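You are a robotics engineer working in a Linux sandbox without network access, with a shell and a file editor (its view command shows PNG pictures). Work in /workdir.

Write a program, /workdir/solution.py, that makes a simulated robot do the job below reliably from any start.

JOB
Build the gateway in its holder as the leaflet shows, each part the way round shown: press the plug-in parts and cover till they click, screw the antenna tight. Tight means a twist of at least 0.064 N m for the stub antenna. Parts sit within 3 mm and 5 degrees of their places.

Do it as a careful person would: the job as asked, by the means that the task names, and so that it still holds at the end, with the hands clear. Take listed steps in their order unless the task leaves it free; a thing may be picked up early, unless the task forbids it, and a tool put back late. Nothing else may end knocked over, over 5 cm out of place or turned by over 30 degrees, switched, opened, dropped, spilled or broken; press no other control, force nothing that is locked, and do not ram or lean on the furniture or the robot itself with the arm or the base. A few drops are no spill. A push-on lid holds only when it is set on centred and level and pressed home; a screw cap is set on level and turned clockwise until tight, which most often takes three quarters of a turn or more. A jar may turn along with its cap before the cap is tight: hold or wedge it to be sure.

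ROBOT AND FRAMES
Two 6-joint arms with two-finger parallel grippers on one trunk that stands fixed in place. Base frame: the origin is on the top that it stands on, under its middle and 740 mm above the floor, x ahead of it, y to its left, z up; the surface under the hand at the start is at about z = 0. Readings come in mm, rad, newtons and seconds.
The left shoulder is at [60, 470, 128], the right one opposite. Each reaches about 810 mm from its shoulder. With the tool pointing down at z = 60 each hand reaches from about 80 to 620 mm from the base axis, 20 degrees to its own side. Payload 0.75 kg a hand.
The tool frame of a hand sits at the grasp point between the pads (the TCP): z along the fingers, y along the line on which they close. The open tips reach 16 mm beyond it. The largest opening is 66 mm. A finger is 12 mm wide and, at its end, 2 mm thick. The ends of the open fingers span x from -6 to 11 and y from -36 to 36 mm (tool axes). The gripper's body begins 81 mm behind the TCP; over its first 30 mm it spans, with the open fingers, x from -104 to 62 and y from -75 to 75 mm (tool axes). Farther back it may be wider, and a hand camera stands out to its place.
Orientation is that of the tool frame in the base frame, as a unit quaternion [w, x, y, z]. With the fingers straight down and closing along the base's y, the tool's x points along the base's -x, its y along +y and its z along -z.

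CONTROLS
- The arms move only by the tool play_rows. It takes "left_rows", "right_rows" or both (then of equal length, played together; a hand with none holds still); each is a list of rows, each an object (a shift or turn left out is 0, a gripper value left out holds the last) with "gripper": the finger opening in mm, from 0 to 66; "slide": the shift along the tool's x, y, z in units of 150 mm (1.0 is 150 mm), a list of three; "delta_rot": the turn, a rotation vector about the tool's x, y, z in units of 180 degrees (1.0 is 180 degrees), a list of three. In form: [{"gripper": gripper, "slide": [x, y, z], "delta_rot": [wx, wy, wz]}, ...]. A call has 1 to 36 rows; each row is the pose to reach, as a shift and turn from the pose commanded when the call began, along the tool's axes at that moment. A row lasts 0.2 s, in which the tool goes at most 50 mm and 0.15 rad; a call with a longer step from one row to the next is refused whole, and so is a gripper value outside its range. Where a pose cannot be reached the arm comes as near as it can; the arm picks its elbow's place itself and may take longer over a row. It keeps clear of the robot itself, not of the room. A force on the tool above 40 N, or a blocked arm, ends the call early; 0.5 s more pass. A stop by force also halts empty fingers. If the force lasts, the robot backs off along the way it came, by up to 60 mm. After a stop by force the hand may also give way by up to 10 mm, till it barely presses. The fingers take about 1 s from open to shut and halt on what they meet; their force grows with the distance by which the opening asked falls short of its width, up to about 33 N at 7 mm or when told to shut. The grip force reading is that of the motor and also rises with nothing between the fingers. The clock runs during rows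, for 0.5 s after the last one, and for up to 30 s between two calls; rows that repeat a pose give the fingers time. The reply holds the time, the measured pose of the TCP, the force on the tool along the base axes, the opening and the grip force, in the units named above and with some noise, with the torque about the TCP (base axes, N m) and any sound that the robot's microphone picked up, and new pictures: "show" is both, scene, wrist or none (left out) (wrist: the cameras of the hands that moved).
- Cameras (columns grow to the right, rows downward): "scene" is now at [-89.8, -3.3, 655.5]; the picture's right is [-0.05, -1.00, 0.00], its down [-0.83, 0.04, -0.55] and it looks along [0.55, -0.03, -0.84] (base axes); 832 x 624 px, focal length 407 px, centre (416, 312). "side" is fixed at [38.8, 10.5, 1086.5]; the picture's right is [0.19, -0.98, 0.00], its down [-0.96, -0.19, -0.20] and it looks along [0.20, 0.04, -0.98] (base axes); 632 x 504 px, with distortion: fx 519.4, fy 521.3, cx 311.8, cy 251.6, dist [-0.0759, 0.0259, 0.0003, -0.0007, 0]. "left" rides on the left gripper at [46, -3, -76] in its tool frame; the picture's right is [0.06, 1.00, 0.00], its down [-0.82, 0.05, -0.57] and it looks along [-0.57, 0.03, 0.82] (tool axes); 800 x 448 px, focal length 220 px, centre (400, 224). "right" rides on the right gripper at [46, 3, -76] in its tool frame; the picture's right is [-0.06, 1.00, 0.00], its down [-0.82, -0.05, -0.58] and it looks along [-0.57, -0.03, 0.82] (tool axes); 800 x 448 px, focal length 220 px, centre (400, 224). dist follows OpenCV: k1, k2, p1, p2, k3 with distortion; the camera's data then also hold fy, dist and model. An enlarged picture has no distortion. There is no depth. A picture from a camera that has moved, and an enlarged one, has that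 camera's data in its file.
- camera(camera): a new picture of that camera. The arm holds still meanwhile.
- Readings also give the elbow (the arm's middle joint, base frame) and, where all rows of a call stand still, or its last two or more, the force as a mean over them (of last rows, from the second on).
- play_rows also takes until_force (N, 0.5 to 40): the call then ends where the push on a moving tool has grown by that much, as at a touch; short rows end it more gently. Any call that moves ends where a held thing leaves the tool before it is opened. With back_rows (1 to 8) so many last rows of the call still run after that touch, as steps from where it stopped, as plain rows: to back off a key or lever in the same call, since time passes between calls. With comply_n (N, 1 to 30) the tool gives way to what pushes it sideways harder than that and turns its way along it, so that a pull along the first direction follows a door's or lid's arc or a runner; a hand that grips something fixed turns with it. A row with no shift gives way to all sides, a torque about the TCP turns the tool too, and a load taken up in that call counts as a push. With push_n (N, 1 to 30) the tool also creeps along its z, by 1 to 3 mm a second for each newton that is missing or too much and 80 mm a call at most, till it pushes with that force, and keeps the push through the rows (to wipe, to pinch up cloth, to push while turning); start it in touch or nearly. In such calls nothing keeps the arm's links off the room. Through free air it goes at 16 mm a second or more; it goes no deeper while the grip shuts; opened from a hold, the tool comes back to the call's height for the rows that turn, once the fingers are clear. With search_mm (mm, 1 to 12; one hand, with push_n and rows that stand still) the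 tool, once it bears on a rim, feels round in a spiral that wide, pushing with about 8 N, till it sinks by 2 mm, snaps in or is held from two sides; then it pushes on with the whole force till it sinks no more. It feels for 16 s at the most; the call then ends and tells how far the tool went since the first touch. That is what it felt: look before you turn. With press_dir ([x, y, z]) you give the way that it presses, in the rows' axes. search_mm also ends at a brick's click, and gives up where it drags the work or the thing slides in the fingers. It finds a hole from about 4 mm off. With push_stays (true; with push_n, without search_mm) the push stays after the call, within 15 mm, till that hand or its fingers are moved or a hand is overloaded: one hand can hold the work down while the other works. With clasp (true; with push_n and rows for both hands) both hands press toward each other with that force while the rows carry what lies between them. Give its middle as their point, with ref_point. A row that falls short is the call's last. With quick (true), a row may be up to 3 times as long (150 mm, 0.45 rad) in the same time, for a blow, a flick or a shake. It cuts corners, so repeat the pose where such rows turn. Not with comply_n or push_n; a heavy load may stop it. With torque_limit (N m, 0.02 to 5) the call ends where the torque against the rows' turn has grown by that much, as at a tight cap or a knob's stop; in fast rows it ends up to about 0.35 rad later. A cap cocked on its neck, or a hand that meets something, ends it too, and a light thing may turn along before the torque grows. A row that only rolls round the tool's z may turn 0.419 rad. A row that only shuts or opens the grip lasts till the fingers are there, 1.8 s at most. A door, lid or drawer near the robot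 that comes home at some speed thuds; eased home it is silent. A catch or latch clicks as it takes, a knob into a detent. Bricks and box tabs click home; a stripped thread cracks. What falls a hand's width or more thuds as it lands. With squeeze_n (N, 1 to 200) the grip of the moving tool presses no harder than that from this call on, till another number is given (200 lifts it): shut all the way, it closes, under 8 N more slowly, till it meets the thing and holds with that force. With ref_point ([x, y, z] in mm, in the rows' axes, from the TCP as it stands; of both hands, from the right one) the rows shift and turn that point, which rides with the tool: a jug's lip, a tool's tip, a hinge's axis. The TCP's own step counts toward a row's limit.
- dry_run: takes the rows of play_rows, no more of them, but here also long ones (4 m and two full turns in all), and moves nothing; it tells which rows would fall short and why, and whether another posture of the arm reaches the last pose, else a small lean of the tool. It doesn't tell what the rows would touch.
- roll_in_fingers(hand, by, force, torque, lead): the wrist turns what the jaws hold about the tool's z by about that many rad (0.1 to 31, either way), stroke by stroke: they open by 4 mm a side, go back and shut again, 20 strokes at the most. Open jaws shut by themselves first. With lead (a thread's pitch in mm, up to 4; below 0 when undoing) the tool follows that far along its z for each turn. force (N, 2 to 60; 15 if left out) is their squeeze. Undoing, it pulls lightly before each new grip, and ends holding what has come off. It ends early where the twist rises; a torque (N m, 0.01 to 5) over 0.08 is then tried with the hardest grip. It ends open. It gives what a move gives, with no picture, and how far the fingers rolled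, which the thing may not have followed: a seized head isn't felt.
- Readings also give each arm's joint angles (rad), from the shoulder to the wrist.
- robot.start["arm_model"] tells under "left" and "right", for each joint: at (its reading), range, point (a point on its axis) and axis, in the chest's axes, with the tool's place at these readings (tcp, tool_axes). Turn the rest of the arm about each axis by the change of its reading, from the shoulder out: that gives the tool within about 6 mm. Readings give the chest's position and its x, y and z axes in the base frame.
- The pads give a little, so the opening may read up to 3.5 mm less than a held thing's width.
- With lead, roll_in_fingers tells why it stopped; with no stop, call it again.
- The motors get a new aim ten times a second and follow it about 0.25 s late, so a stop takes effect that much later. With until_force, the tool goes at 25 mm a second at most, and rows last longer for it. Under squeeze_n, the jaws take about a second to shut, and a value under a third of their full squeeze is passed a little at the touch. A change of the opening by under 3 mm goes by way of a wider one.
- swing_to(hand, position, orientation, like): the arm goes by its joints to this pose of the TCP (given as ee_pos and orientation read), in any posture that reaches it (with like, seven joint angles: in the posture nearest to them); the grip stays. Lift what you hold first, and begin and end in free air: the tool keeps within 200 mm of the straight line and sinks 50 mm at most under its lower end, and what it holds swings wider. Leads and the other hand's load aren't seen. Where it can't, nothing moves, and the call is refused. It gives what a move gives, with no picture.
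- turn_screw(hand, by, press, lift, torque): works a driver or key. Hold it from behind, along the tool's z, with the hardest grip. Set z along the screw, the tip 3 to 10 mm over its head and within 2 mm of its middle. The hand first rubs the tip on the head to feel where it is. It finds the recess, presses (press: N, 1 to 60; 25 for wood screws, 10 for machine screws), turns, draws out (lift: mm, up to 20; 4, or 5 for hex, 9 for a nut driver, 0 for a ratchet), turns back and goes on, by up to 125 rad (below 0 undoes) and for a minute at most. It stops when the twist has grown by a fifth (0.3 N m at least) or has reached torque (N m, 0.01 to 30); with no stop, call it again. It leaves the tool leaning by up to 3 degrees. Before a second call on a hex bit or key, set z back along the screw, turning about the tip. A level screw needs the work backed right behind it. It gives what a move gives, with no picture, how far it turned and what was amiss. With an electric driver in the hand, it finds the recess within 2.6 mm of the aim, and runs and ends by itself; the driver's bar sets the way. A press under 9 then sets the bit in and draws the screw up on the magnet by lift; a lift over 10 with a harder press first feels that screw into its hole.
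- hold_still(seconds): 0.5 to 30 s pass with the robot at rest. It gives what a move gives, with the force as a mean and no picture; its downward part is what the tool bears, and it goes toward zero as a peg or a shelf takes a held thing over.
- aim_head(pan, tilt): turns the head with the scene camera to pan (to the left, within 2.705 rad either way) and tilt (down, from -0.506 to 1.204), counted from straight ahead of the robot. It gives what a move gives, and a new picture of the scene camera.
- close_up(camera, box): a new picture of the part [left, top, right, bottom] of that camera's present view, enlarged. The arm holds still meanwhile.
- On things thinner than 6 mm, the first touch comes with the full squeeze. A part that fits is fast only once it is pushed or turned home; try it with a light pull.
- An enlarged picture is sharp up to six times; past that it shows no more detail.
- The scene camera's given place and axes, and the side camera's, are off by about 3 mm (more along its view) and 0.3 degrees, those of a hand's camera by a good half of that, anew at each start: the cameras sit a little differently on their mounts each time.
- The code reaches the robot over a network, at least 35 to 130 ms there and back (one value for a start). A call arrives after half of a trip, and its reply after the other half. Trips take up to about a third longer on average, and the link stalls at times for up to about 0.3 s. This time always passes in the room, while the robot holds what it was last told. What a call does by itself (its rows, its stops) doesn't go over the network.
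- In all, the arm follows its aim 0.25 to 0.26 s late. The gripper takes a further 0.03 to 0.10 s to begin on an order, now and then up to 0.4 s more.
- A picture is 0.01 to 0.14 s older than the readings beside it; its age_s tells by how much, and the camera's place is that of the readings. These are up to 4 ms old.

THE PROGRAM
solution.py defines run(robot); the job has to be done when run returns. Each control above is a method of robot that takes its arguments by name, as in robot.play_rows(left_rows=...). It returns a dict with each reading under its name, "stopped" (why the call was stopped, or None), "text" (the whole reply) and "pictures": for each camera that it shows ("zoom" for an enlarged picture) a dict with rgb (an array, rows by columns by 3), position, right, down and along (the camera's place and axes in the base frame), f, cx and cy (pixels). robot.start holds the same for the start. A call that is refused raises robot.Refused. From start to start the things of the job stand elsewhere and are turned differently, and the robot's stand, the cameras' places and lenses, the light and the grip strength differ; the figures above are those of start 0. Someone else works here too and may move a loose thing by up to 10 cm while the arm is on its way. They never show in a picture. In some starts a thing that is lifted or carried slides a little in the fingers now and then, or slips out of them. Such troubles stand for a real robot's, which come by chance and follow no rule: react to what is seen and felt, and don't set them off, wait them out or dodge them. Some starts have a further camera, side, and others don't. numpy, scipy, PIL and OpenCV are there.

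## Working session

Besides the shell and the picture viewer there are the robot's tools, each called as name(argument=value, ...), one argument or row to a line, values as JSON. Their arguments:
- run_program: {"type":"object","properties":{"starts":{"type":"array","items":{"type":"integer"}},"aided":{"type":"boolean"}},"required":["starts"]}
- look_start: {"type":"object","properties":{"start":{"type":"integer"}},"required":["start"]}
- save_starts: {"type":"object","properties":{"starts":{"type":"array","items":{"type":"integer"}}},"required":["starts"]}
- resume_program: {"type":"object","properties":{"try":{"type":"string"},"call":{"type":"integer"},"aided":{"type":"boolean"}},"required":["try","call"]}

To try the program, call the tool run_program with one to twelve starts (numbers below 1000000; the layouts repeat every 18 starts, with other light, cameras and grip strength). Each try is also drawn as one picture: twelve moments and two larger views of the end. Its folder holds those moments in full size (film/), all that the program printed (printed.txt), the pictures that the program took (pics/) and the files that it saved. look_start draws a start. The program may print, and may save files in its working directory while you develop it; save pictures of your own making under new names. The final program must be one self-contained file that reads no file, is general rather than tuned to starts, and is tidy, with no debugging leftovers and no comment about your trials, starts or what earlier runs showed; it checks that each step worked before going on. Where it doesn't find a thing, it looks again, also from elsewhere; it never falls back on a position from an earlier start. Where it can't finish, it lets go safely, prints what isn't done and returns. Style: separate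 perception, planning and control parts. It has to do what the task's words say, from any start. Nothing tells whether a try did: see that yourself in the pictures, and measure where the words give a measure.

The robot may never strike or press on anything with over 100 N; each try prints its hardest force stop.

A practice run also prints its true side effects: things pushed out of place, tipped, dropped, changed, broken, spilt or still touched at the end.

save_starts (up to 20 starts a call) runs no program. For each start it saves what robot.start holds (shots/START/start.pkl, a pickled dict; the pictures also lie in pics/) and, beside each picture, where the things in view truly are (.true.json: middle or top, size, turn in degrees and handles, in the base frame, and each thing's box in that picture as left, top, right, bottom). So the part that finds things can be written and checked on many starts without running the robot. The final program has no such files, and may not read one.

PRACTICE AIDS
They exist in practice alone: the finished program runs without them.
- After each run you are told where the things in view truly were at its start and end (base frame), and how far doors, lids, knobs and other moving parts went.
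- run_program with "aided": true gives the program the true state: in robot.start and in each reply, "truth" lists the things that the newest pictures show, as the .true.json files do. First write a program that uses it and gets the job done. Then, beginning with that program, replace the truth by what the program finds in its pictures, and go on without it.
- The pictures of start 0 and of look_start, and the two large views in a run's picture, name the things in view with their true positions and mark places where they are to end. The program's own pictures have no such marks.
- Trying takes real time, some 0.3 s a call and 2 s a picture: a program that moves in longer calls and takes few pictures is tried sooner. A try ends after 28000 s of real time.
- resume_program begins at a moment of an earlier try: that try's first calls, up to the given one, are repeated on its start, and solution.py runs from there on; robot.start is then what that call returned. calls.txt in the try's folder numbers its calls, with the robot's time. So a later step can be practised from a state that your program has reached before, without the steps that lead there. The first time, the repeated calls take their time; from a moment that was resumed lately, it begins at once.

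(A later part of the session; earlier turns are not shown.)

```bash
cd /workdir; cat src/h_arm.py
```

```text
# ======================================================================================
# Control
# ======================================================================================


class Setback(Exception):
    """A step did not work out; the job goes on from a safe state."""


def eased(start, end, shares):
    return [start + (end - start) * share for share in shares]


class Arm:
    """One arm with soft joints.

    Its readings differ from the truth by small joint offsets, which the hand's camera measures. Each joint also
    trails its command by an amount that depends on the way it last moved.
    """

    RUN_UP = 0.008

    def __init__(self, robot, side):
        self.robot, self.side = robot, side
        chest = pose(np.array(robot.start["chest axes"], float).T, robot.start["chest position"])
        self.chain = Chain(robot.start["arm_model"][side], chest)
        self.offsets, self.calibrated = np.zeros(6), False
        self.trims, self.clicked = np.zeros((2, 6)), False
        self.note(robot.start)
        self.command, self.goal, self.in_step = self.joints, self.joints, False

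    def note(self, reply):
        w, x, y, z = reply[self.side + "_orientation"]
        self.reading = pose(Rotation.from_quat([x, y, z, w]).as_matrix(), reply[self.side + "_ee_pos"])
        self.joints = self.chain.joints_for(self.reading)
        self.gap, self.force = float(reply[self.side + "_finger_gap"]), np.array(reply[self.side + "_wrist_force"])
        sounds = " ".join(line for line in reply.get("text", "").splitlines() if line.startswith("heard"))
        self.reply, self.clicked = reply, self.clicked or "snap" in sounds or "click" in sounds

    @property
    def tool(self):
        """The true pose of the tool."""
        return self.chain.tool_at(self.joints + self.offsets)

    def aim(self, tool):
        """The joint readings at which the tool truly has this pose."""
        return self.chain.joints_for(tool) - self.offsets

    def calibrate(self, tool):
        """Takes this for the tool's present true pose."""
        self.offsets = (self.chain.joints_for(tool) - self.joints + math.pi) % (2 * math.pi) - math.pi
        self.calibrated = True

    def lead(self, joints, sense=0):
        """How far the command must lie beyond joints that arrive in the given senses; 0 pushes neither way."""
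        radius = np.linalg.norm((self.chain.tool_at(joints)[:3, 3] - self.chain.shoulder)[:2])
        sag = np.array([0, -0.04 * radius, -10.5, 0, 0, 0]) / 1000
        friction = np.array([4.5, 0.027 * radius, 7.5, 2.5, 2.5, 4.5]) / 1000
        return sag + sense * friction + (self.trims[0] * (1 - sense) + self.trims[1] * (1 + sense)) / 2

    def play(self, commands, gap=None, quick=False, **options):
        """Sends joint commands as rows, with more rows between those that lie too far apart."""
        longest, widest = (130, 0.42) if quick else (45, 0.14)
        rows, last = [], self.command
        for command in commands:
            distance, angle = apart(self.chain.tool_at(last), self.chain.tool_at(command))
            angle = max(math.radians(angle), np.abs(command - last).max())
            rows += list(np.linspace(last, command, int(max(distance / longest, angle / widest)) + 2)[1:])
            last = command
        for first in range(0, len(rows), 36):
            origin = inverse(self.chain.tool_at(self.command))
            steps = [origin @ self.chain.tool_at(command) for command in rows[first:first + 36]]
            steps = [{"slide": (step[:3, 3] / 150).tolist(), "delta_rot": (turn_vector(step) / math.pi).tolist(),
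                      **({} if gap is None else {"gripper": float(np.clip(gap, 0, 66))})} for step in steps]
            self.note(self.robot.play_rows(**{self.side + "_rows": steps}, **({"quick": True} if quick else {}), **options))
            self.command = rows[first:first + 36][-1]
            if self.reply["stopped"] or "out of reach" in self.reply["text"]:
                self.lose_step()
                raise Setback(f"the {self.side} arm was stopped: {self.reply['stopped'] or 'out of reach'}")

    def lose_step(self):
        """After the robot has moved by itself, its command is only roughly known."""
        self.goal, self.in_step = self.joints, False
        self.command = self.joints + self.lead(self.joints)

    def get_in_step(self):
        """Gives an absolute command, so that the rows' origin is known exactly. The hand must be in free air."""
        if not self.in_step:
            command = self.joints + self.lead(self.joints)
            place = self.chain.tool_at(command)
            x, y, z, w = Rotation.from_matrix(place[:3, :3]).as_quat()
            self.note(self.robot.swing_to(hand=self.side, position=place[:3, 3].tolist(), orientation=[w, x, y, z],
                                          like=self.reply[self.side + "_joint angles"]))
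            self.command, self.goal, self.in_step = command, self.joints, True

    def commands_along(self, path):
        """Commands that take the joints along a path in which each keeps to one sense."""
        change = path[-1] - self.goal
        sense, self.goal = np.sign(change) * (np.abs(change) > 0.001), path[-1]
        return [joints + self.lead(joints, sense) for joints in path]

    def travel(self, waypoints, gap=None, stride=55.0):
        """Goes quickly by way of joint waypoints, starting and ending gently."""
        self.get_in_step()
        corners = np.array([self.goal] + list(waypoints))
        lengths = np.abs(np.diff(corners, axis=0)) * (500, 450, 350, 200, 220, 160)
        marks = np.r_[0, np.cumsum(np.linalg.norm(lengths, axis=1) + 1e-6)]
        shares = np.linspace(0, 1, int(marks[-1] / stride) + 4)[1:]
        shares = (shares + shares ** 2 * (3 - 2 * shares)) / 2
        path = np.array([np.interp(shares * marks[-1], marks, column) for column in corners.T]).T
        commands = [command for joints in path for command in self.commands_along([joints])]
        self.play(commands + commands[-1:], gap, quick=True)

    def line(self, tool, stride):
        """Joints along the straight line from the last goal to a pose."""
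        start = self.chain.tool_at(self.goal + self.offsets)
        step = difference(tool, start)
        count = int(max(np.linalg.norm(step[:3]) / stride, np.linalg.norm(step[3:]) / 0.1)) + 1
        path = [self.aim(nudged(start, step * share)) for share in np.linspace(0, 1, count + 1)[1:]]
        if np.abs(np.diff([self.goal] + path, axis=0)).max() > 0.6 or path[-1][2] + self.offsets[2] < 0.05:
            raise Setback(f"the {self.side} arm cannot reach that far")
        return path

    def glide(self, tool, gap=None, stride=12.0):
        commands = self.commands_along(self.line(tool, stride))
        self.play(commands[:-1] + eased(([self.command] + commands)[-2], commands[-1], (0.6, 0.88, 1)), gap)

    def settle(self, tool, onward, tolerance, gap=None):
        """Comes to rest exactly at a pose, each time by the same short run-up in the sense in which it is to go on."""
        goal = self.aim(tool)
        sense = np.where(self.aim(shift(*onward) @ tool) > goal - 0.0005, 1, -1)
        command = goal + self.lead(goal, sense)
        swing = self.lead(goal, sense) - self.lead(goal, -sense) + sense * self.RUN_UP
        rows = self.commands_along(self.line(tool, 12))[:-1]
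        for gain in (0.8, 0.6, 0.5, 0.4, 0.4, 0.4, 0.4):
            self.play(rows + [command - swing * share for share in (1, 1, 0.5, 0)], gap)
            command, rows = command + gain * np.clip(goal - self.joints, -0.008, 0.008), []
            if self.miss(tool) < tolerance:
                break
        side = (sense > 0).astype(int), np.arange(6)
        self.trims[side] = np.clip(self.trims[side] + 0.7 * (command - goal - self.lead(goal, sense)), -0.012, 0.012)
        self.goal = goal

    def miss(self, tool):
        """How far the fingertips are from where this pose has them; their height counts less."""
        step = difference(self.tool @ shift(*FINGERTIP), tool @ shift(*FINGERTIP))
        return float(np.linalg.norm(step * (1, 1, 0.4, 20, 20, 20)))

    def set_gap(self, gap):
        """Moves the fingers once the arm has stopped pushing, since their motion would shake it onward."""
        self.relax()
        self.play([self.command], gap)

    def relax(self):
        """Stops pushing on whatever the hand touches."""
        self.goal = self.joints
        self.play(eased(self.command, self.joints + self.lead(self.joints), (0.5, 1)))

    def press(self, tool, force):
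        """Pushes harder and harder toward a pose till something clicks. The arm gives about 1 mm to the newton."""
        for depth in np.arange(6, force + 1, 4):
            if not self.clicked and self.force[2] < 30:
                self.glide(shift(z=-depth) @ tool, stride=3)

    def rub(self, tool, radius):
        """Circles about a pose that lies a little below what the hand bears on."""
        self.glide(tool, stride=3)
        angles = np.linspace(0, 4 * math.pi, 17)
        radii = radius * np.minimum(1, np.minimum(angles / (2 * math.pi) + 0.5, 4 * math.pi - angles))
        path = [self.aim(shift(r * math.cos(a), r * math.sin(a)) @ tool) for a, r in zip(angles, radii)]
        self.play([command for joints in path for command in self.commands_along([joints])])

    def touch_down(self, tool, start=12):
        """Goes down in steps toward a pose, and on beyond it, till the hand is borne."""
        self.glide(shift(z=start) @ tool, stride=5)
        for height in np.arange(start - 4, -21, -4):
            before = self.tool[2, 3]
            self.glide(shift(z=height) @ tool, stride=4)
            if before - self.tool[2, 3] < 1.3 and self.tool[2, 3] - tool[2, 3] > height + 2:
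                return

    def roll(self, angle, gap=None, **options):
        """Turns the wrist's last joint alone to an angle."""
        step = np.r_[np.zeros(5), angle - self.goal[5]]
        self.goal = self.goal + step
        self.play([self.command + step], gap, **options)

    def twist(self, angle):
        """Turns on to an angle in short steps, and gives the mean torque that the wrist reports about its axis."""
        torques = []
        for step in np.linspace(self.goal[5], angle, 7)[1:]:
            self.roll(step)
            torques.append(-np.dot(self.reply[self.side + "_torque"], self.tool[:3, 2]))
        return float(np.mean(torques))

    def screw(self, opening, torque):
        """Turns what stands between the open fingers clockwise till it bears this torque. Tells whether it does.

        Each stroke runs the thread down with a light squeeze and ends with a firm one, under which the pads slip
        well before the thread can strip. The wrist's own friction is measured with open fingers.
        """
        self.roll(-2.6, quick=True)
        self.roll(-2.4)
        friction = self.twist(-1.8)
        try:
            for _ in range(8):
                self.play([self.command], 0, squeeze_n=11)
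                self.roll(2.0)
                self.play([self.command] * 3, 0, squeeze_n=32)
                borne = self.twist(2.6) - friction
                self.set_gap(opening)
                if borne > torque:
                    return True
                self.roll(-2.4, quick=True)
            return False
        finally:
            self.play([self.command], opening, squeeze_n=200)
```

```bash
cd /workdir; cat src/i_job.py
```

```text
# ======================================================================================
# The job
# ======================================================================================

MOST_SETBACKS, MOST_MOVES = 14, 45
DOWN = np.array([0.0, 0.0, -10.0])
BY_SIZE = [LEAFLET, HOLDER, BOARD, COVER, ANTENNA, INPUT, RADIO, RELAY, CELL, SIGNAL, POWER]


class Hold:
    """A part between the fingers: its pose in the tool's frame, and where it was taken from."""

    def __init__(self, part, move, in_tool):
        self.part, self.kind, self.move, self.arm = part, part.kind, move, move.arm
        self.in_tool, self.source = in_tool, part.pose

    @property
    def pose(self):
        return self.arm.tool @ self.in_tool

    def tool_for(self, place, above=0.0):
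        return shift(z=above) @ place @ inverse(self.in_tool)

    def is_firm(self):
        return -5 < self.arm.gap - self.move.grip.width < 2.5


class Job:
    def __init__(self, robot):
        self.robot, self.eyes = robot, Eyes(robot)
        self.arms = [Arm(robot, side) for side in ("left", "right")]
        self.leaflet, self.holder = Thing(LEAFLET), Thing(HOLDER)
        self.parts = [Thing(kind, seat) for kind, seat in STEPS]
        self.things = [self.leaflet, self.holder] + self.parts
        self.stand = stand_model([arm.chain.shoulder for arm in self.arms], self.eyes.lenses["scene"].pose[:3, 3])
        self.planner = Planner(self.arms, self.stand, self.things)
        self.working, self.map, self.hold = set(self.arms), None, None

    def do(self):
        for arm in self.arms:
            self.eyes.find_mount(arm)
        self.build()

    def build(self):
        setbacks, surveyed = 0, self.map is not None
        for _ in range(MOST_MOVES):
            part = next((part for part in self.parts if not part.fitted), None)
            if part is None or setbacks > MOST_SETBACKS:
                break
            try:
                if not surveyed:
                    self.survey(part)
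                surveyed = True
                self.advance(part)
            except (Setback, self.robot.Refused) as setback:
                print(f"Setback with the {part.kind.name}: {setback}")
                setbacks, surveyed = setbacks + 1, False
                self.recover()
        self.recover()
        missing = [part.kind.name for part in self.parts if not part.fitted]
        print("Not fitted: " + ", ".join(missing) if missing else "The gateway is built.")

    # ---- Getting about ----

    def go(self, arm, tool, gap=None):
        """Takes a hand, with what it holds, through free air to a pose."""
        hold = self.hold if self.hold is not None and self.hold.arm is arm else None
        load = () if hold is None else (hold.part, hold.in_tool)
        waypoints = self.planner.route(arm, tool, max(gap or 0, arm.gap), *load)
        if waypoints is None:
            raise Setback("no clear way for the hand")
        self.working.add(arm)
        arm.travel(waypoints, gap, 55.0 if hold is None else 36.0)

    def park(self, arm):
        if arm in self.working:
            side = math.copysign(1, arm.chain.shoulder[1])
            self.go(arm, shift(*(arm.chain.shoulder + (200, 40 * side, 170))) @ about("y", 180), 66)
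            self.working.discard(arm)

    def employ(self, arm):
        for other in self.arms:
            if other is not arm:
                self.park(other)
        if not arm.calibrated and self.holder.pose is not None:
            toward = (self.holder.pose[:3, 3] - arm.chain.shoulder) * (1, 1, 0)
            spot = arm.chain.shoulder * (1, 1, 0) + unit(toward) * min(np.linalg.norm(toward) - 10, 520) + UP * 125
            self.go(arm, shift(*spot) @ about("z", heading(toward)) @ about("y", 180), 66)
            self.take_bearings(arm, leeway=30)

    def recover(self):
        """Lays down what is held, and takes both hands out of the way."""
        for _ in range(3):
            try:
                if self.hold is not None:
                    self.put_back(self.hold)
                for arm in list(self.working):
                    arm.relax()
                    if arm.tool[2, 3] < 90:
                        arm.glide(arm.tool @ shift(z=-30), stride=8)
                    self.park(arm)
                return
            except (Setback, self.robot.Refused) as setback:
                print(f"Setback while clearing the hands: {setback}")

    def put_back(self, hold):
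        hold.arm.relax()
        if hold.arm.gap < 4:
            hold.part.pose, self.hold = hold.pose, None
            hold.part.lose()
        elif apart(hold.pose, hold.source)[0] < 7:
            self.let_go(hold, hold.move.opening)
        else:
            hold.arm.glide(shift(z=max(0.0, 75 - hold.kind.lowest(hold.pose))) @ hold.arm.tool, stride=8)
            self.set_down(hold, hold.source)

    # ---- Looking ----

    def survey(self, wanted=None):
        """Finds all loose things anew. What the scene camera does not show is looked for with the hands' cameras."""
        before = {part: part.pose for part in self.parts if not part.fitted and part is not wanted}
        for part in self.parts:
            if not part.fitted:
                part.lose()
        for arm in self.arms:
            self.park(arm)
        search = Search(self.eyes.whole("scene"), functools.partial(self.eyes.close_up, "scene"), self.things,
                        [(self.stand, np.eye(4))])
        for thing in self.missing():
            search.find(thing)
        for part, place in before.items():
            if part.pose is None and place is not None and not search.is_taken(part.kind, place):
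                part.pose = place
        self.map = search.map
        self.sweep()

    def missing(self):
        return sorted((thing for thing in self.things if thing.pose is None), key=lambda t: BY_SIZE.index(t.kind))

    def sweep(self):
        """Looks down on one stretch of the table after another while a part or the holder is missing."""
        spots = [np.array([x, y, 0.0]) for x in (150, 370) for y in (-330, -110, 110, 330)]
        while spots and (wanted := [thing for thing in self.missing() if thing.kind is not LEAFLET]):
            last = wanted[0].lost_at
            spot = spots.pop(0 if last is None else int(np.argmin([np.linalg.norm(spot - last) for spot in spots])))
            arm = min(self.arms, key=lambda arm: np.linalg.norm(spot - arm.chain.shoulder))
            outward = (spot - arm.chain.shoulder) * (1, 1, 0)
            self.employ(arm)
            self.go(arm, shift(*(spot + UP * 150 + unit(outward) * 40)) @ about("z", heading(outward)) @ about("y", 190), 66)
            view, fingers = self.eyes.from_hand(arm)
            search = Search(view, lambda points: self.eyes.from_hand(arm, points)[0], self.things,
                            [(self.stand, np.eye(4))] + fingers, radius=380)
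            for thing in wanted:
                search.find(thing)

    def assembly(self, for_kind=None):
        """What has been built so far as one kind of thing, with most trust in what the next part goes onto."""
        model = Model()
        model.add(HOLDER.model, np.eye(4), 1.0 if for_kind in (None, BOARD, COVER) else 0.1)
        for part in self.parts:
            if part.fitted:
                model.add(part.kind.model, part.seat, 0.5 if part.kind.small else 1.0)
        return Kind("gateway", model, {})

    def take_bearings(self, arm, for_kind=None, load=(), leeway=0):
        """Measures where the tool truly is from how its camera sees the holder."""
        fit = self.eyes.fixed(arm, self.assembly(for_kind), self.holder.pose, load, leeway)
        if fit.score < 0.35:
            raise Setback("the hand's camera does not make out the holder")
        arm.calibrate(self.holder.pose @ inverse(fit.pose) @ arm.tool)

    def measure(self, hold):
        """Measures how a part sits in the fingers."""
        fit = self.eyes.held(hold.arm, hold.kind, hold.in_tool)
        if fit.score < 0.35 or not hold.is_firm():
            raise Setback("it is not seen in the fingers as planned")
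        hold.in_tool = inverse(hold.arm.tool) @ fit.pose

    def is_on_holder(self, part):
        middle = apply(inverse(self.holder.pose), part.middle)
        return bool(np.all(np.abs(middle[:2]) < HOLDER.size[:2] / 2 + 15))

    # ---- Taking a part ----

    def advance(self, part):
        """Makes one move with a part: to its seat if that can be done, else to where it can be gripped better."""
        if part.pose is None or self.holder.pose is None:
            raise Setback("it was not found")
        move = self.inspect(part)
        if move.in_guides and part.kind is ANTENNA:
            self.tighten(part, move)
            return
        hold = self.grip(part, move)
        if move.in_guides and self.seat(hold, part.pose):
            self.finish(hold)
            return
        hold.arm.glide(hold.tool_for(part.pose, part.kind.entry + HOVER), stride=8)
        if not hold.is_firm():
            raise Setback("it did not come along")
        if move.final:
            self.fit(hold)
        else:
            self.set_down(hold, move.target)

    def inspect(self, part):
        """Brings a hand over a part, and settles on a move from what that hand's camera shows."""
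        seat = self.holder.pose @ part.seat
        move = self.planner.plan(part, seat, self.map.is_bare)
        surveyed = part.middle
        for _ in range(4):
            if move is None:
                raise Setback("there is no way to grip it")
            arm = move.arm
            self.employ(arm)
            self.go(arm, look_pose(part.kind, part.pose @ move.grip.tool), min(move.grip.width + 30, 66))
            on_holder = self.is_on_holder(part)
            if on_holder:
                self.take_bearings(arm, part.kind, [(part.kind.model, part.pose)], leeway=12)
            seen = self.eyes.lying(arm, part, self.things)
            if seen is None:
                part.not_at.append(part.middle)
                raise Setback("it is not where it was")
            part.pose, part.not_at = seen, []
            drift = part.middle - surveyed
            drift *= np.linalg.norm(drift) < 15 and not on_holder
            move = self.planner.plan(part, seat, self.map.is_bare, arm, shift(*drift))
            if move is not None and move.arm is arm:
                distance, angle = apart(look_pose(part.kind, part.pose @ move.grip.tool), arm.tool)
                if distance < 30 and angle < 16:
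                    return move
        raise Setback("it does not keep still")

    def grip(self, part, move):
        arm, kind = move.arm, part.kind
        grasp = part.pose @ move.grip.tool
        standoff = FINGERTIP[2] - apply(inverse(move.grip.tool), kind.corners)[:, 2].min() + 4
        standoff, onward = shift(z=-min(standoff, 24)), grasp[:3, 2] * 10
        arm.settle(grasp @ standoff, onward, 2.5, move.opening)
        fit = self.eyes.again(arm, kind, part.pose, placed(self.things, without=part))
        if fit.score < 0.4:
            raise Setback("it is no longer under the hand")
        part.pose = fit.pose
        grasp = part.pose @ move.grip.tool
        if arm.miss(grasp @ standoff) > 1.0:
            arm.settle(grasp @ standoff, onward, 1.0)
        arm.clicked = False
        arm.glide(grasp, stride=6)
        self.hold = Hold(part, move, inverse(move.grip.tool))
        arm.set_gap(0)
        self.hold.in_tool[[0, 2], 3] = apply(inverse(arm.tool), part.pose[:3, 3])[[0, 2]]
        if not self.hold.is_firm():
            raise Setback("the fingers do not hold it as planned")
        return self.hold

    def let_go(self, hold, gap):
        arm = hold.arm
        hold.part.pose = hold.pose
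        arm.set_gap(gap)
        self.hold = None
        arm.glide(look_pose(hold.kind, arm.tool), stride=8)

    def set_down(self, hold, place):
        self.go(hold.arm, hold.tool_for(place, HOVER))
        fit = self.eyes.held(hold.arm, hold.kind, hold.in_tool)
        if fit.score > 0.45:
            hold.in_tool = inverse(hold.arm.tool) @ fit.pose
        hold.arm.touch_down(hold.tool_for(place))
        self.let_go(hold, hold.move.grip.width + 12)

    # ---- Fitting a part ----

    def fit(self, hold):
        arm, kind, seat = hold.arm, hold.kind, hold.move.target
        over = hold.tool_for(seat, kind.entry + HOVER)
        self.go(arm, over if kind.small else shift(*(UP * 20 - seat[:3, 1] * 95)) @ over)
        self.measure(hold)
        self.take_bearings(arm, kind, [(kind.screen, hold.pose)], leeway=12)
        if not kind.small:
            self.go(arm, hold.tool_for(seat, kind.entry + HOVER))
        for _ in range(3):
            arm.settle(hold.tool_for(seat, kind.entry + 4), DOWN, 1.5)
            self.measure(hold)
            self.take_bearings(arm, kind, [(kind.screen, hold.pose)])
            arm.settle(hold.tool_for(seat, kind.entry + 3), DOWN, 0.65)
            if self.seat(hold, seat):
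                self.finish(hold)
                return
            arm.relax()
            arm.glide(hold.tool_for(seat, kind.entry + 8), stride=5)
        raise Setback("it does not go into its seat")

    def seat(self, hold, place):
        """Brings a part down from above a place to the level of its seat. Tells whether it went home."""
        arm, kind = hold.arm, hold.kind
        level = (self.holder.pose @ hold.part.seat)[2, 3]
        tool = hold.tool_for(place, level - place[2, 3])
        if kind is ANTENNA:
            arm.touch_down(tool, start=7)
            return hold.pose[2, 3] - level < 6
        arm.glide(shift(z=-2) @ tool, stride=3)
        if not arm.clicked and hold.pose[2, 3] - level > 1.5:
            arm.rub(shift(z=hold.pose[2, 3] - level - 4) @ tool, 2.0)
        if not kind.clicks:
            arm.glide(shift(z=-2) @ tool, stride=3)
            return hold.pose[2, 3] - level < 3
        arm.press(tool, kind.force if hold.pose[2, 3] - level < 4 else 10)
        return arm.clicked

    def finish(self, hold):
        """Lets a part go. The antenna is then still to be tightened."""
        self.let_go(hold, hold.move.release)
        if hold.kind is not ANTENNA:
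            self.check(hold.arm, hold.part)

    def tighten(self, part, move):
        """Screws the antenna, which stands on its post, tight."""
        arm = move.arm
        seat = self.holder.pose @ part.seat @ about("z", heading(part.pose[:3, 0]) - heading(self.holder.pose[:3, 0]))
        grasp, opening = shift(z=1) @ seat @ move.grip.tool, move.grip.width + 12
        arm.settle(shift(z=30) @ grasp, DOWN, 2.0, move.opening)
        self.take_bearings(arm, ANTENNA, [(ANTENNA.model, part.pose)])
        arm.settle(grasp, DOWN, 0.8)
        arm.set_gap(opening)
        tight = arm.screw(opening, 1.25 * ANTENNA_TORQUE)
        arm.glide(shift(z=LOOK_BACK[True]) @ arm.tool, stride=8)
        if not tight:
            raise Setback("it does not get tight")
        self.check(arm, part)

    def check(self, arm, part):
        """Counts a part as fitted if the camera of the hand that has just let it go shows it in its seat."""
        kind = part.kind
        seat = min(seats_of(kind, self.holder.pose @ part.seat), key=lambda place: apart(place, part.pose)[1])
        self.take_bearings(arm, kind, [(kind.model, seat)], leeway=6)
        fit = self.eyes.again(arm, kind, seat, [(self.assembly().model, self.holder.pose)])
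        if fit.score < 0.35:
            raise Setback("it is not seen in its place")
        aside, above, angle = offset_from(kind, seat, fit.pose)
        part.fitted = max(aside, abs(above)) < (4.0 if kind.small else 2.5) and angle < (10 if kind.small else 2.2)
        part.pose = seat if part.fitted else fit.pose


def run(robot):
    Job(robot).do()
```

```bash
cd /workdir; cat dev/probe.py; cat dev/b2.py; cat dev/b1.py; cat dev/rp.py; cat dev/lib.py
```

```text
# ---- development probe (not part of the final program) ----
import time as _time, re
from PIL import Image as _Image
np.set_printoptions(precision=1, suppress=True, linewidth=200)
_S = dict(n=0, job=None, t0=_time.time())
def _v(a, p=1): return '[' + ' '.join('%.*f' % (p, x) for x in a) + ']'
def _d(step): return _v(step[:3]) + _v(np.degrees(step[3:]))
def _now():
    j = _S['job']; return '%5.1f' % max(a.reply['time_s'] for a in j.arms) if j else ''
def _say(*a): print(_now(), *a, flush=True)
def _over(view, m, T, others, name):
    e = Edges(view, m, T, others, 4); im = np.clip(view.smooth, 0, 255).astype(np.uint8)
    if len(e.points):
        u = view.project(apply(T, e.points)); f, s = e.search(T, 3); r, _ = e.misfit(T, f)
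        for a, ss, rr in zip(u, s, r):
            cv2.circle(im, tuple(int(x) for x in np.round((a - .5) * 16)), 12, (0, 255, 255) if ss > .15 and abs(rr) < 1.5 else (255, 0, 255), -1, cv2.LINE_AA, 4)
    j = _S['job']; arm = min(j.arms, key=lambda a: np.linalg.norm(a.tool[:3, 3] - view.pose[:3, 3]))
    _S.setdefault('rec', []).append(dict(n=_S['n'] + 1, name=name, pic=_S['npic'], cam=view.pose, side=arm.side, balance=j.eyes.balance[arm.side], tool=arm.tool, gap=arm.gap, pose=T, prior=_S.pop('prior', None),
        things=[(t.pose, t.fitted) for t in j.things], hold=j.hold and (j.hold.kind.name, j.hold.in_tool), truth=_S['truth'], offsets=arm.offsets, joints=arm.joints))
    _pickle.dump(_S['rec'], open('rec.pkl', 'wb'))
    _S['n'] += 1; _Image.fromarray(im).save('o%03d_%s.jpg' % (_S['n'], name.replace(' ', '')), quality=88); return 'o%03d' % _S['n']
def _wrap(cls, name):
    def deco(f):
        old = getattr(cls, name); setattr(cls, name, lambda *a, **k: f(old, *a, **k))
    return deco
@_wrap(Job, '__init__')
def _(old, s, robot): old(s, robot); _S['job'] = s
@_wrap(Eyes, 'from_hand')
def _(old, s, *a, **k): r = old(s, *a, **k); _S['view'] = r; return r
@_wrap(Eyes, 'lying')
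def _(old, s, arm, thing, things):
    p0 = _S['prior'] = thing.pose; r = old(s, arm, thing, things); v, f = _S['view']
    _say(' lying', _over(v, thing.kind.model, p0 if r is None else r, f, 'lying' + thing.kind.name), 'LOST' if r is None else _v(apply(r, thing.kind.middle) - apply(p0, thing.kind.middle)) + ' turn %.0f lean %.1f low %.1f' % (apart(r, p0)[1], lean(r[:3, 2]), thing.kind.lowest(r))); return r
@_wrap(Eyes, 'held')
def _(old, s, arm, kind, in_tool):
    _S['prior'] = arm.tool @ in_tool; r = old(s, arm, kind, in_tool); v, f = _S['view']
    _say(' held', _over(v, kind.model, r.pose, f, 'held' + kind.name), '%.2f' % r.score, _d(difference(inverse(arm.tool) @ r.pose, in_tool)), 'gap', arm.gap, _true(kind, r.pose)); return r
@_wrap(Eyes, 'fixed')
def _(old, s, arm, kind, place, load=(), leeway=0):
    _S['prior'] = place; r = old(s, arm, kind, place, load, leeway); v, f = _S['view']
    tip = apply(arm.tool, FINGERTIP); step = difference(r.pose, place); step[:3] = apply(r.pose @ inverse(place), tip) - tip
    _say(' fixed', _over(v, kind.model, r.pose, f + list(load), 'fixed'), '%.2f n%.0f' % (r.score, r.support), _d(step), 'doubt', _v(r.doubt(), 2)); return r
@_wrap(Arm, 'settle')
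def _(old, s, tool, *a, **k):
    n = _S.get('plays', 0); old(s, tool, *a, **k); _say(' settle x%d' % (_S['plays'] - n), _d(difference(s.tool, tool)))
@_wrap(Arm, 'play')
def _(old, s, *a, **k):
    _S['plays'] = _S.get('plays', 0) + 1
    return old(s, *a, **k)
@_wrap(Planner, 'plan')
def _(old, s, part, *a, **k):
    t = _time.process_time(); m = old(s, part, *a, **k)
    _say('plan', part.kind.name, _v(part.pose[:3, 3], 0), None if m is None else '%s w%.0f open%.0f tilt%.0f %s cost %.1f' % (m.arm.side, m.grip.width, m.opening, lean(-m.grip.tool[:3, 2]), 'seat' if m.final else 'STAGE' + _v(m.target[:3, 3], 0), m.cost), '%.1fs' % (_time.process_time() - t)); return m
import pickle as _pickle
class _Spy:
    def __init__(s, robot, start=None, n=0): s._r = robot; s.start = start or robot.start; s.Refused = robot.Refused; _S['calls'] = n; _S['truth'] = s.start.get('truth'); _S['start'] = s.start
    def __getattr__(s, name):
        def f(**k):
            r = getattr(s._r, name)(**k); _S['calls'] += 1
            if r.get('pictures'): _S['truth'] = r.get('truth'); _S['npic'] = _S.get('npic', 0) + 1
            for l in r['text'].split('\n'):
                if not re.match(r'(time_s|left_|right_|chest|head|(left|right) joints allow|truth|stops so far|\[|\{)', l) and l.strip() and name not in ('camera', 'close_up'): _say('  text:', l[:260])
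            return r
        return f
_NAMES = {'cover': 'gateway cover'}
def _true(kind, place):
    """truth of the nearest such thing, against an estimate, both relative to the housing"""
    j = _S['job']; H = [t for t in _S['start'].get('truth') or [] if t['name'] == 'gateway housing']
    T = [t for t in _S['truth'] or [] if t['name'] == _NAMES.get(kind.name, kind.name)]
    if not T or not H: return ''
    H = shift(H[0]['centre'][0] + 1, H[0]['centre'][1], 0) @ about('z', H[0]['yaw'])
    c = apply(H @ inverse(j.holder.pose) @ place, kind.corners); mid = (c.min(0) + c.max(0)) / 2
    t = min(T, key=lambda t: np.linalg.norm(t['centre'] - mid))
    return 'TRUE-est %s yaw %s tilt %s foot %s' % (_v(t['centre'] - mid), t['yaw'], t['tilt'], t['foot_top_z'][0])
def _save(j):
    st = dict(start=_S['start'], calls=_S['calls'], things=[(t.pose, t.fitted) for t in j.things], mounts=j.eyes.mounts, map=j.map,
              arms=[{k: v for k, v in a.__dict__.items() if k not in ('robot', 'chain')} for a in j.arms], working=[a.side for a in j.working])
    st['map'] = j.map.bare; st['start'] = {**st['start'], 'pictures': {n: {**p, 'rgb': p['rgb']} for n, p in st['start']['pictures'].items()}}
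    _pickle.dump(st, open('state_%03d.pkl' % _S['calls'], 'wb')); _say('STATE', _S['calls'])
def _load(robot, path):
    st = _pickle.load(open(path, 'rb')); j = Job(_Spy(robot, st['start'], st['calls']))
    for t, (p, f) in zip(j.things, st['things']): t.pose, t.fitted = p, f
    for a, d in zip(j.arms, st['arms']): a.__dict__.update(d)
    j.eyes.mounts = st['mounts']; j.working = {a for a in j.arms if a.side in st['working']}
    j.map = ColourMap(View(st['start']['pictures']['scene'])); j.map.bare = st['map']; return j
@_wrap(Job, 'advance')
def _(old, s, part): _save(s); return old(s, part)
_run = run
def run(robot): _run(_Spy(robot))
@_wrap(Job, 'grip')
def _(old, s, part, move):
    r = old(s, part, move); _say(' gripped off by', _v((r.in_tool - inverse(move.grip.tool))[:3, 3]), 'gap', move.arm.gap); return r
def _show(tag):
    j = _S['job']; h = j.hold
    if h: _say(' ' + tag, _d(difference(h.pose, h.move.target)), 'F', _v(h.arm.force), 'click' if h.arm.clicked else '-')
@_wrap(Arm, 'press')
def _(old, s, tool, force): old(s, tool, force); _show('press %.0f' % force)
@_wrap(Arm, 'rub')
def _(old, s, *a): old(s, *a); _show('rub')
@_wrap(Arm, 'touch_down')
def _(old, s, tool, **k): old(s, tool, **k); _say(' touch', _d(difference(s.tool, tool)), 'F', _v(s.force))
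@_wrap(Job, 'check')
def _(old, s, arm, part): old(s, arm, part); _say('CHECK', part.kind.name, part.fitted, _true(part.kind, part.pose))
@_wrap(Arm, 'twist')
def _(old, s, a): r = old(s, a); _say(' twist %.3f' % r, 'F', _v(s.force), 'squeeze', s.reply[s.side + '_finger_force'], 'gap', s.gap); return r
@_wrap(Job, 'survey')
def _(old, s, *a):
    old(s, *a); _say('SURVEY', ' | '.join('%s %s' % (t.kind.name[:7], 'MISSING' if t.pose is None else _v(apply(t.pose, t.kind.middle), 0) + (' lean%.0f' % lean(t.pose[:3, 2]) if lean(t.pose[:3, 2]) > 8 else '')) for t in s.things[2:] if not t.fitted))
@_wrap(Eyes, 'again')
def _(old, s, arm, kind, place, others=()):
    _S['prior'] = place; r = old(s, arm, kind, place, others); v, f = _S['view']
    _say(' again', _over(v, kind.model, r.pose, f + list(others), 'again' + kind.name), '%.2f' % r.score, _d(difference(r.pose, place)), _true(kind, r.pose) if r.pose[2, 3] > 14 else ''); return r
from b1 import *
strength_variant('sqrt10')
R=[r for r in recs3('/workdir/runs/031_start1')+recs3('/workdir/runs/031_start3') if r.kind in (POWER,SIGNAL) and r.name[:4] in('held','agai')]
def tm(ways,colour,L=.2,W=10.9,H=24.9,b=.45):
    m = Model()
    m.block(0, 0, 5.08 * ways - L, W, 0, H, colour, bevel=b, creases=False)
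    for i in range(ways):
        x = (i - (ways - 1) / 2) * 5.08
        m.mark(circle(x, 0, 3.6), H, None)
        for face in (ON_FRONT, about("z", 180) @ ON_FRONT):
            m.mark(rectangle(x, 16.6, 3.05, 4.05), W/2, BLACK, place=face)
    return m
M={POWER:tm(3,ORANGE),SIGNAL:tm(4,GREEN)}
def multi(v,kind,m,place,others):
    pts=apply(place,kind.corners); d=np.linalg.norm(pts-v.pose[:3,3],axis=1); pivot=pts[d<d.min()+.25*kind.span].mean(0)
    starts=[place]+[shift(*pivot)@pose(turn(v.pose[:3,a]*s))@shift(*-pivot)@place for a in (0,1) for s in (-.17,.17)]
    F=[Fit(m,[(v,others)],s,stiffness(3,5),(14,8,5,3),spacing=4.) for s in starts]
    return F
ims=[]
for r in R:
    v=r.view; F=multi(v,r.kind,M[r.kind],r.pose,r.fingers); f=max(F,key=lambda f:f.support*f.score)
    print(r.run,r.n,r.name,' '.join('%.2f/%.0f'%(g.score,g.support) for g in F),'moved',np.round(apart(f.pose,r.pose),1),'err',r.err(f.pose))
    if r.kind is POWER: ims.append(overlay(v,M[r.kind],f.pose,r.fingers,scale=1.5,crop=True,spacing=5,text='%d'%r.n))
tile(ims,'/workdir/view/a.png')
from rp import *
import sys
def strength_variant(mode):
    src=open('/workdir/src/d_fit.py').read()
    if mode=='sqrt': src=src.replace("slope = profile[:, 3:-1] - profile[:, 1:-3]","level = 23 * np.sqrt(profile + 4)\n        slope = level[:, 3:-1] - level[:, 1:-3]")
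    if mode=='sqrt10': src=src.replace("slope = profile[:, 3:-1] - profile[:, 1:-3]","level = 23 * np.sqrt(profile + 4)\n        slope = level[:, 3:-1] - level[:, 1:-3]").replace('14 ** 2','10 ** 2')
    if mode=='t9': src=src.replace('14 ** 2','9 ** 2')
    exec(src,globals())
def recs3(d):
    R=pickle.load(open(d+'/rec.pkl','rb'))
    files=sorted((f for f in glob.glob(d+'/pics/*.png') if not f.split('/')[-1].startswith('000')),key=lambda f:int(f.split('/')[-1].split('_')[0]))
    def cost(k):
        try: return sum(np.linalg.norm(json.load(open(files[k+r['pic']-1][:-4]+'.json'))['position']-r['cam'][:3,3]) for r in R[:12])
        except IndexError: return 1e9
    files=files[min(range(3),key=cost):]
    return [Rec(d.split('/')[-1],r,files) for r in R if r['pic']<=len(files)]
if __name__=='__main__':
  R=[r for r in recs3('/workdir/runs/031_start1') if r.n>=106]+[r for r in recs3('/workdir/runs/031_start3') if 10<=r.n<=111]
  print(len(R), max(np.linalg.norm(json.load(open(r.file[:-4]+'.json'))['position']-r.cam[:3,3]) for r in R))
  for mode in ('now','sqrt','sqrt10','t9'):
    strength_variant(mode); S={}
    for r in R:
        v=r.view
        if r.name=='fixed':
            load=[(BY[r.hold[0]].screen,r.tool@r.hold[1])] if r.hold else []
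            f=Fit(r.assembly(BY[r.hold[0]] if r.hold else None),[(v,r.fingers+load)],r.pose,stiffness(2,.7),(7,4,3)); key='fixed'
            g=Fit(r.assembly(BY[r.hold[0]] if r.hold else None),[(v,r.fingers+load)],shift(20,17,0)@r.pose@about('z',8),stiffness(2,.7),(7,4,3))
        elif r.name[:4] in('held','agai'):
            f=Fit(r.kind.model,[(v,r.fingers)],r.pose,stiffness(3,4),(7,4,3),spacing=4.); key=r.kind.name
            g=Fit(r.kind.model,[(v,r.fingers)],shift(9,7,0)@r.pose@about('z',35),stiffness(3,4),(14,8,5,3),spacing=4.)
        else: continue
        S.setdefault(key,[]).append((f.score,g.score))
    print(mode,' | '.join('%s %.2f/%.2f (%.2f/%.2f)'%(k[:6],np.mean(np.array(v)[:,0]),np.min(np.array(v)[:,0]),np.mean(np.array(v)[:,1]),np.max(np.array(v)[:,1])) for k,v in S.items()))
from lib import *
BY={k.name:k for k in KINDS.values()}
ORDER=[LEAFLET,HOLDER]+[k for k,_ in STEPS]
class Rec:
    def __init__(s,run,r,files):
        s.__dict__.update(r); s.run=run; s.file=files[r['pic']-1]
        s.kind=next((k for k in BY.values() if s.name.endswith(k.name)),None); s.fingers=[(finger_model(s.gap),s.tool)]
        s.holder=s.things[1][0]
    @property
    def view(s): return View(loadpic(s.file),s.balance,s.cam)
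    def assembly(s,for_kind=None):
        m=Model(); m.add(HOLDER.model,np.eye(4),1.0 if for_kind in (None,BOARD,COVER) else .1)
        for (k,seat),(p,f) in zip(STEPS,s.things[2:]):
            if f: m.add(k.model,seat,.5 if k.small else 1.)
        return m
    def others(s): return [(k.model,p) for k,(p,f) in zip(ORDER,s.things) if p is not None and (f or k is not s.kind)]
    def err(s,place,kind=None):
        kind=kind or s.kind; n=int(s.run.split('start')[1]); H=[t for t in truth(n) if t['name']=='gateway housing'][0]
        H=shift(H['centre'][0]+1,H['centre'][1],0)@about('z',H['yaw']); c=apply(H@inverse(s.holder)@place,kind.corners); mid=(c.min(0)+c.max(0))/2
        T=[t for t in s.truth or [] if KINDS.get(t['name']) is kind]
        return min((t['centre']-mid for t in T),key=np.linalg.norm) if T else np.full(3,np.nan)
def recs(n):
    d=glob.glob('/workdir/runs/%03d_*'%n)[0]; R=pickle.load(open(d+'/rec.pkl','rb'))
    files=sorted((f for f in glob.glob(d+'/pics/*.png') if not f.split('/')[-1].startswith('000')),key=lambda f:int(f.split('/')[-1].split('_')[0]))
    def cost(k):
        try: return sum(np.linalg.norm(json.load(open(files[k+r['pic']-1][:-4]+'.json'))['position']-r['cam'][:3,3]) for r in R[:12])
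        except IndexError: return 1e9
    files=files[min(range(3),key=cost):]
    return [Rec(d.split('/')[-1],r,files) for r in R]
np.set_printoptions(precision=1,suppress=True,linewidth=200)
import sys; sys.path.insert(0,'/workdir/dev')
from dl import *
import time
for f in sorted(glob.glob('/workdir/src/*.py')): exec(compile(open(f).read(),f,'exec'))
KINDS={'gateway leaflet':LEAFLET,'gateway housing':HOLDER,'main board':BOARD,'gateway cover':COVER,'radio module':RADIO,'input module':INPUT,'relay':RELAY,'backup cell':CELL,'signal terminal':SIGNAL,'power terminal':POWER,'stub antenna':ANTENNA}
def rgb(view): return np.clip(view.smooth,0,255).astype(np.uint8)
def overlay(view,m,T,others=(),scale=1,crop=False,spacing=3,im=None,text=None):
    e=Edges(view,m,T,others,spacing); im=rgb(view) if im is None else im
    if scale!=1: im=cv2.resize(im,None,fx=scale,fy=scale,interpolation=cv2.INTER_CUBIC)
    if len(e.points)==0: return im
    u=view.project(apply(T,e.points)); f,s=e.search(T,3); r,_=e.misfit(T,f)
    for a,ss,rr in zip(u,s,r):
        cv2.circle(im,tuple(np.round((a*scale-.5)*16).astype(int)),8,(0,255,255) if ss>.15 and abs(rr)<1.5 else (255,0,255),-1,cv2.LINE_AA,4)
    if crop:
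        lo=np.maximum((u.min(0)-15)*scale,0).astype(int); hi=((u.max(0)+15)*scale).astype(int); im=im[lo[1]:hi[1],lo[0]:hi[0]].copy()
    if text: cv2.putText(im,text,(2,11),0,.4,(255,255,255),1,cv2.LINE_AA)
    return im
def tile(ims,out,W=1600):
    rows=[];cur=[];w=0
    for im in ims:
        if w+im.shape[1]>W and cur: rows.append(cur);cur=[];w=0
        cur.append(im); w+=im.shape[1]
    rows.append(cur); H=sum(max(i.shape[0] for i in r) for r in rows)
    S=np.zeros((H,max(sum(i.shape[1] for i in r) for r in rows),3),np.uint8); y=0
    for r in rows:
        x=0
        for im in r: S[y:y+im.shape[0],x:x+im.shape[1]]=im; x+=im.shape[1]
        y+=max(i.shape[0] for i in r)
    Image.fromarray(S).save(out)
```

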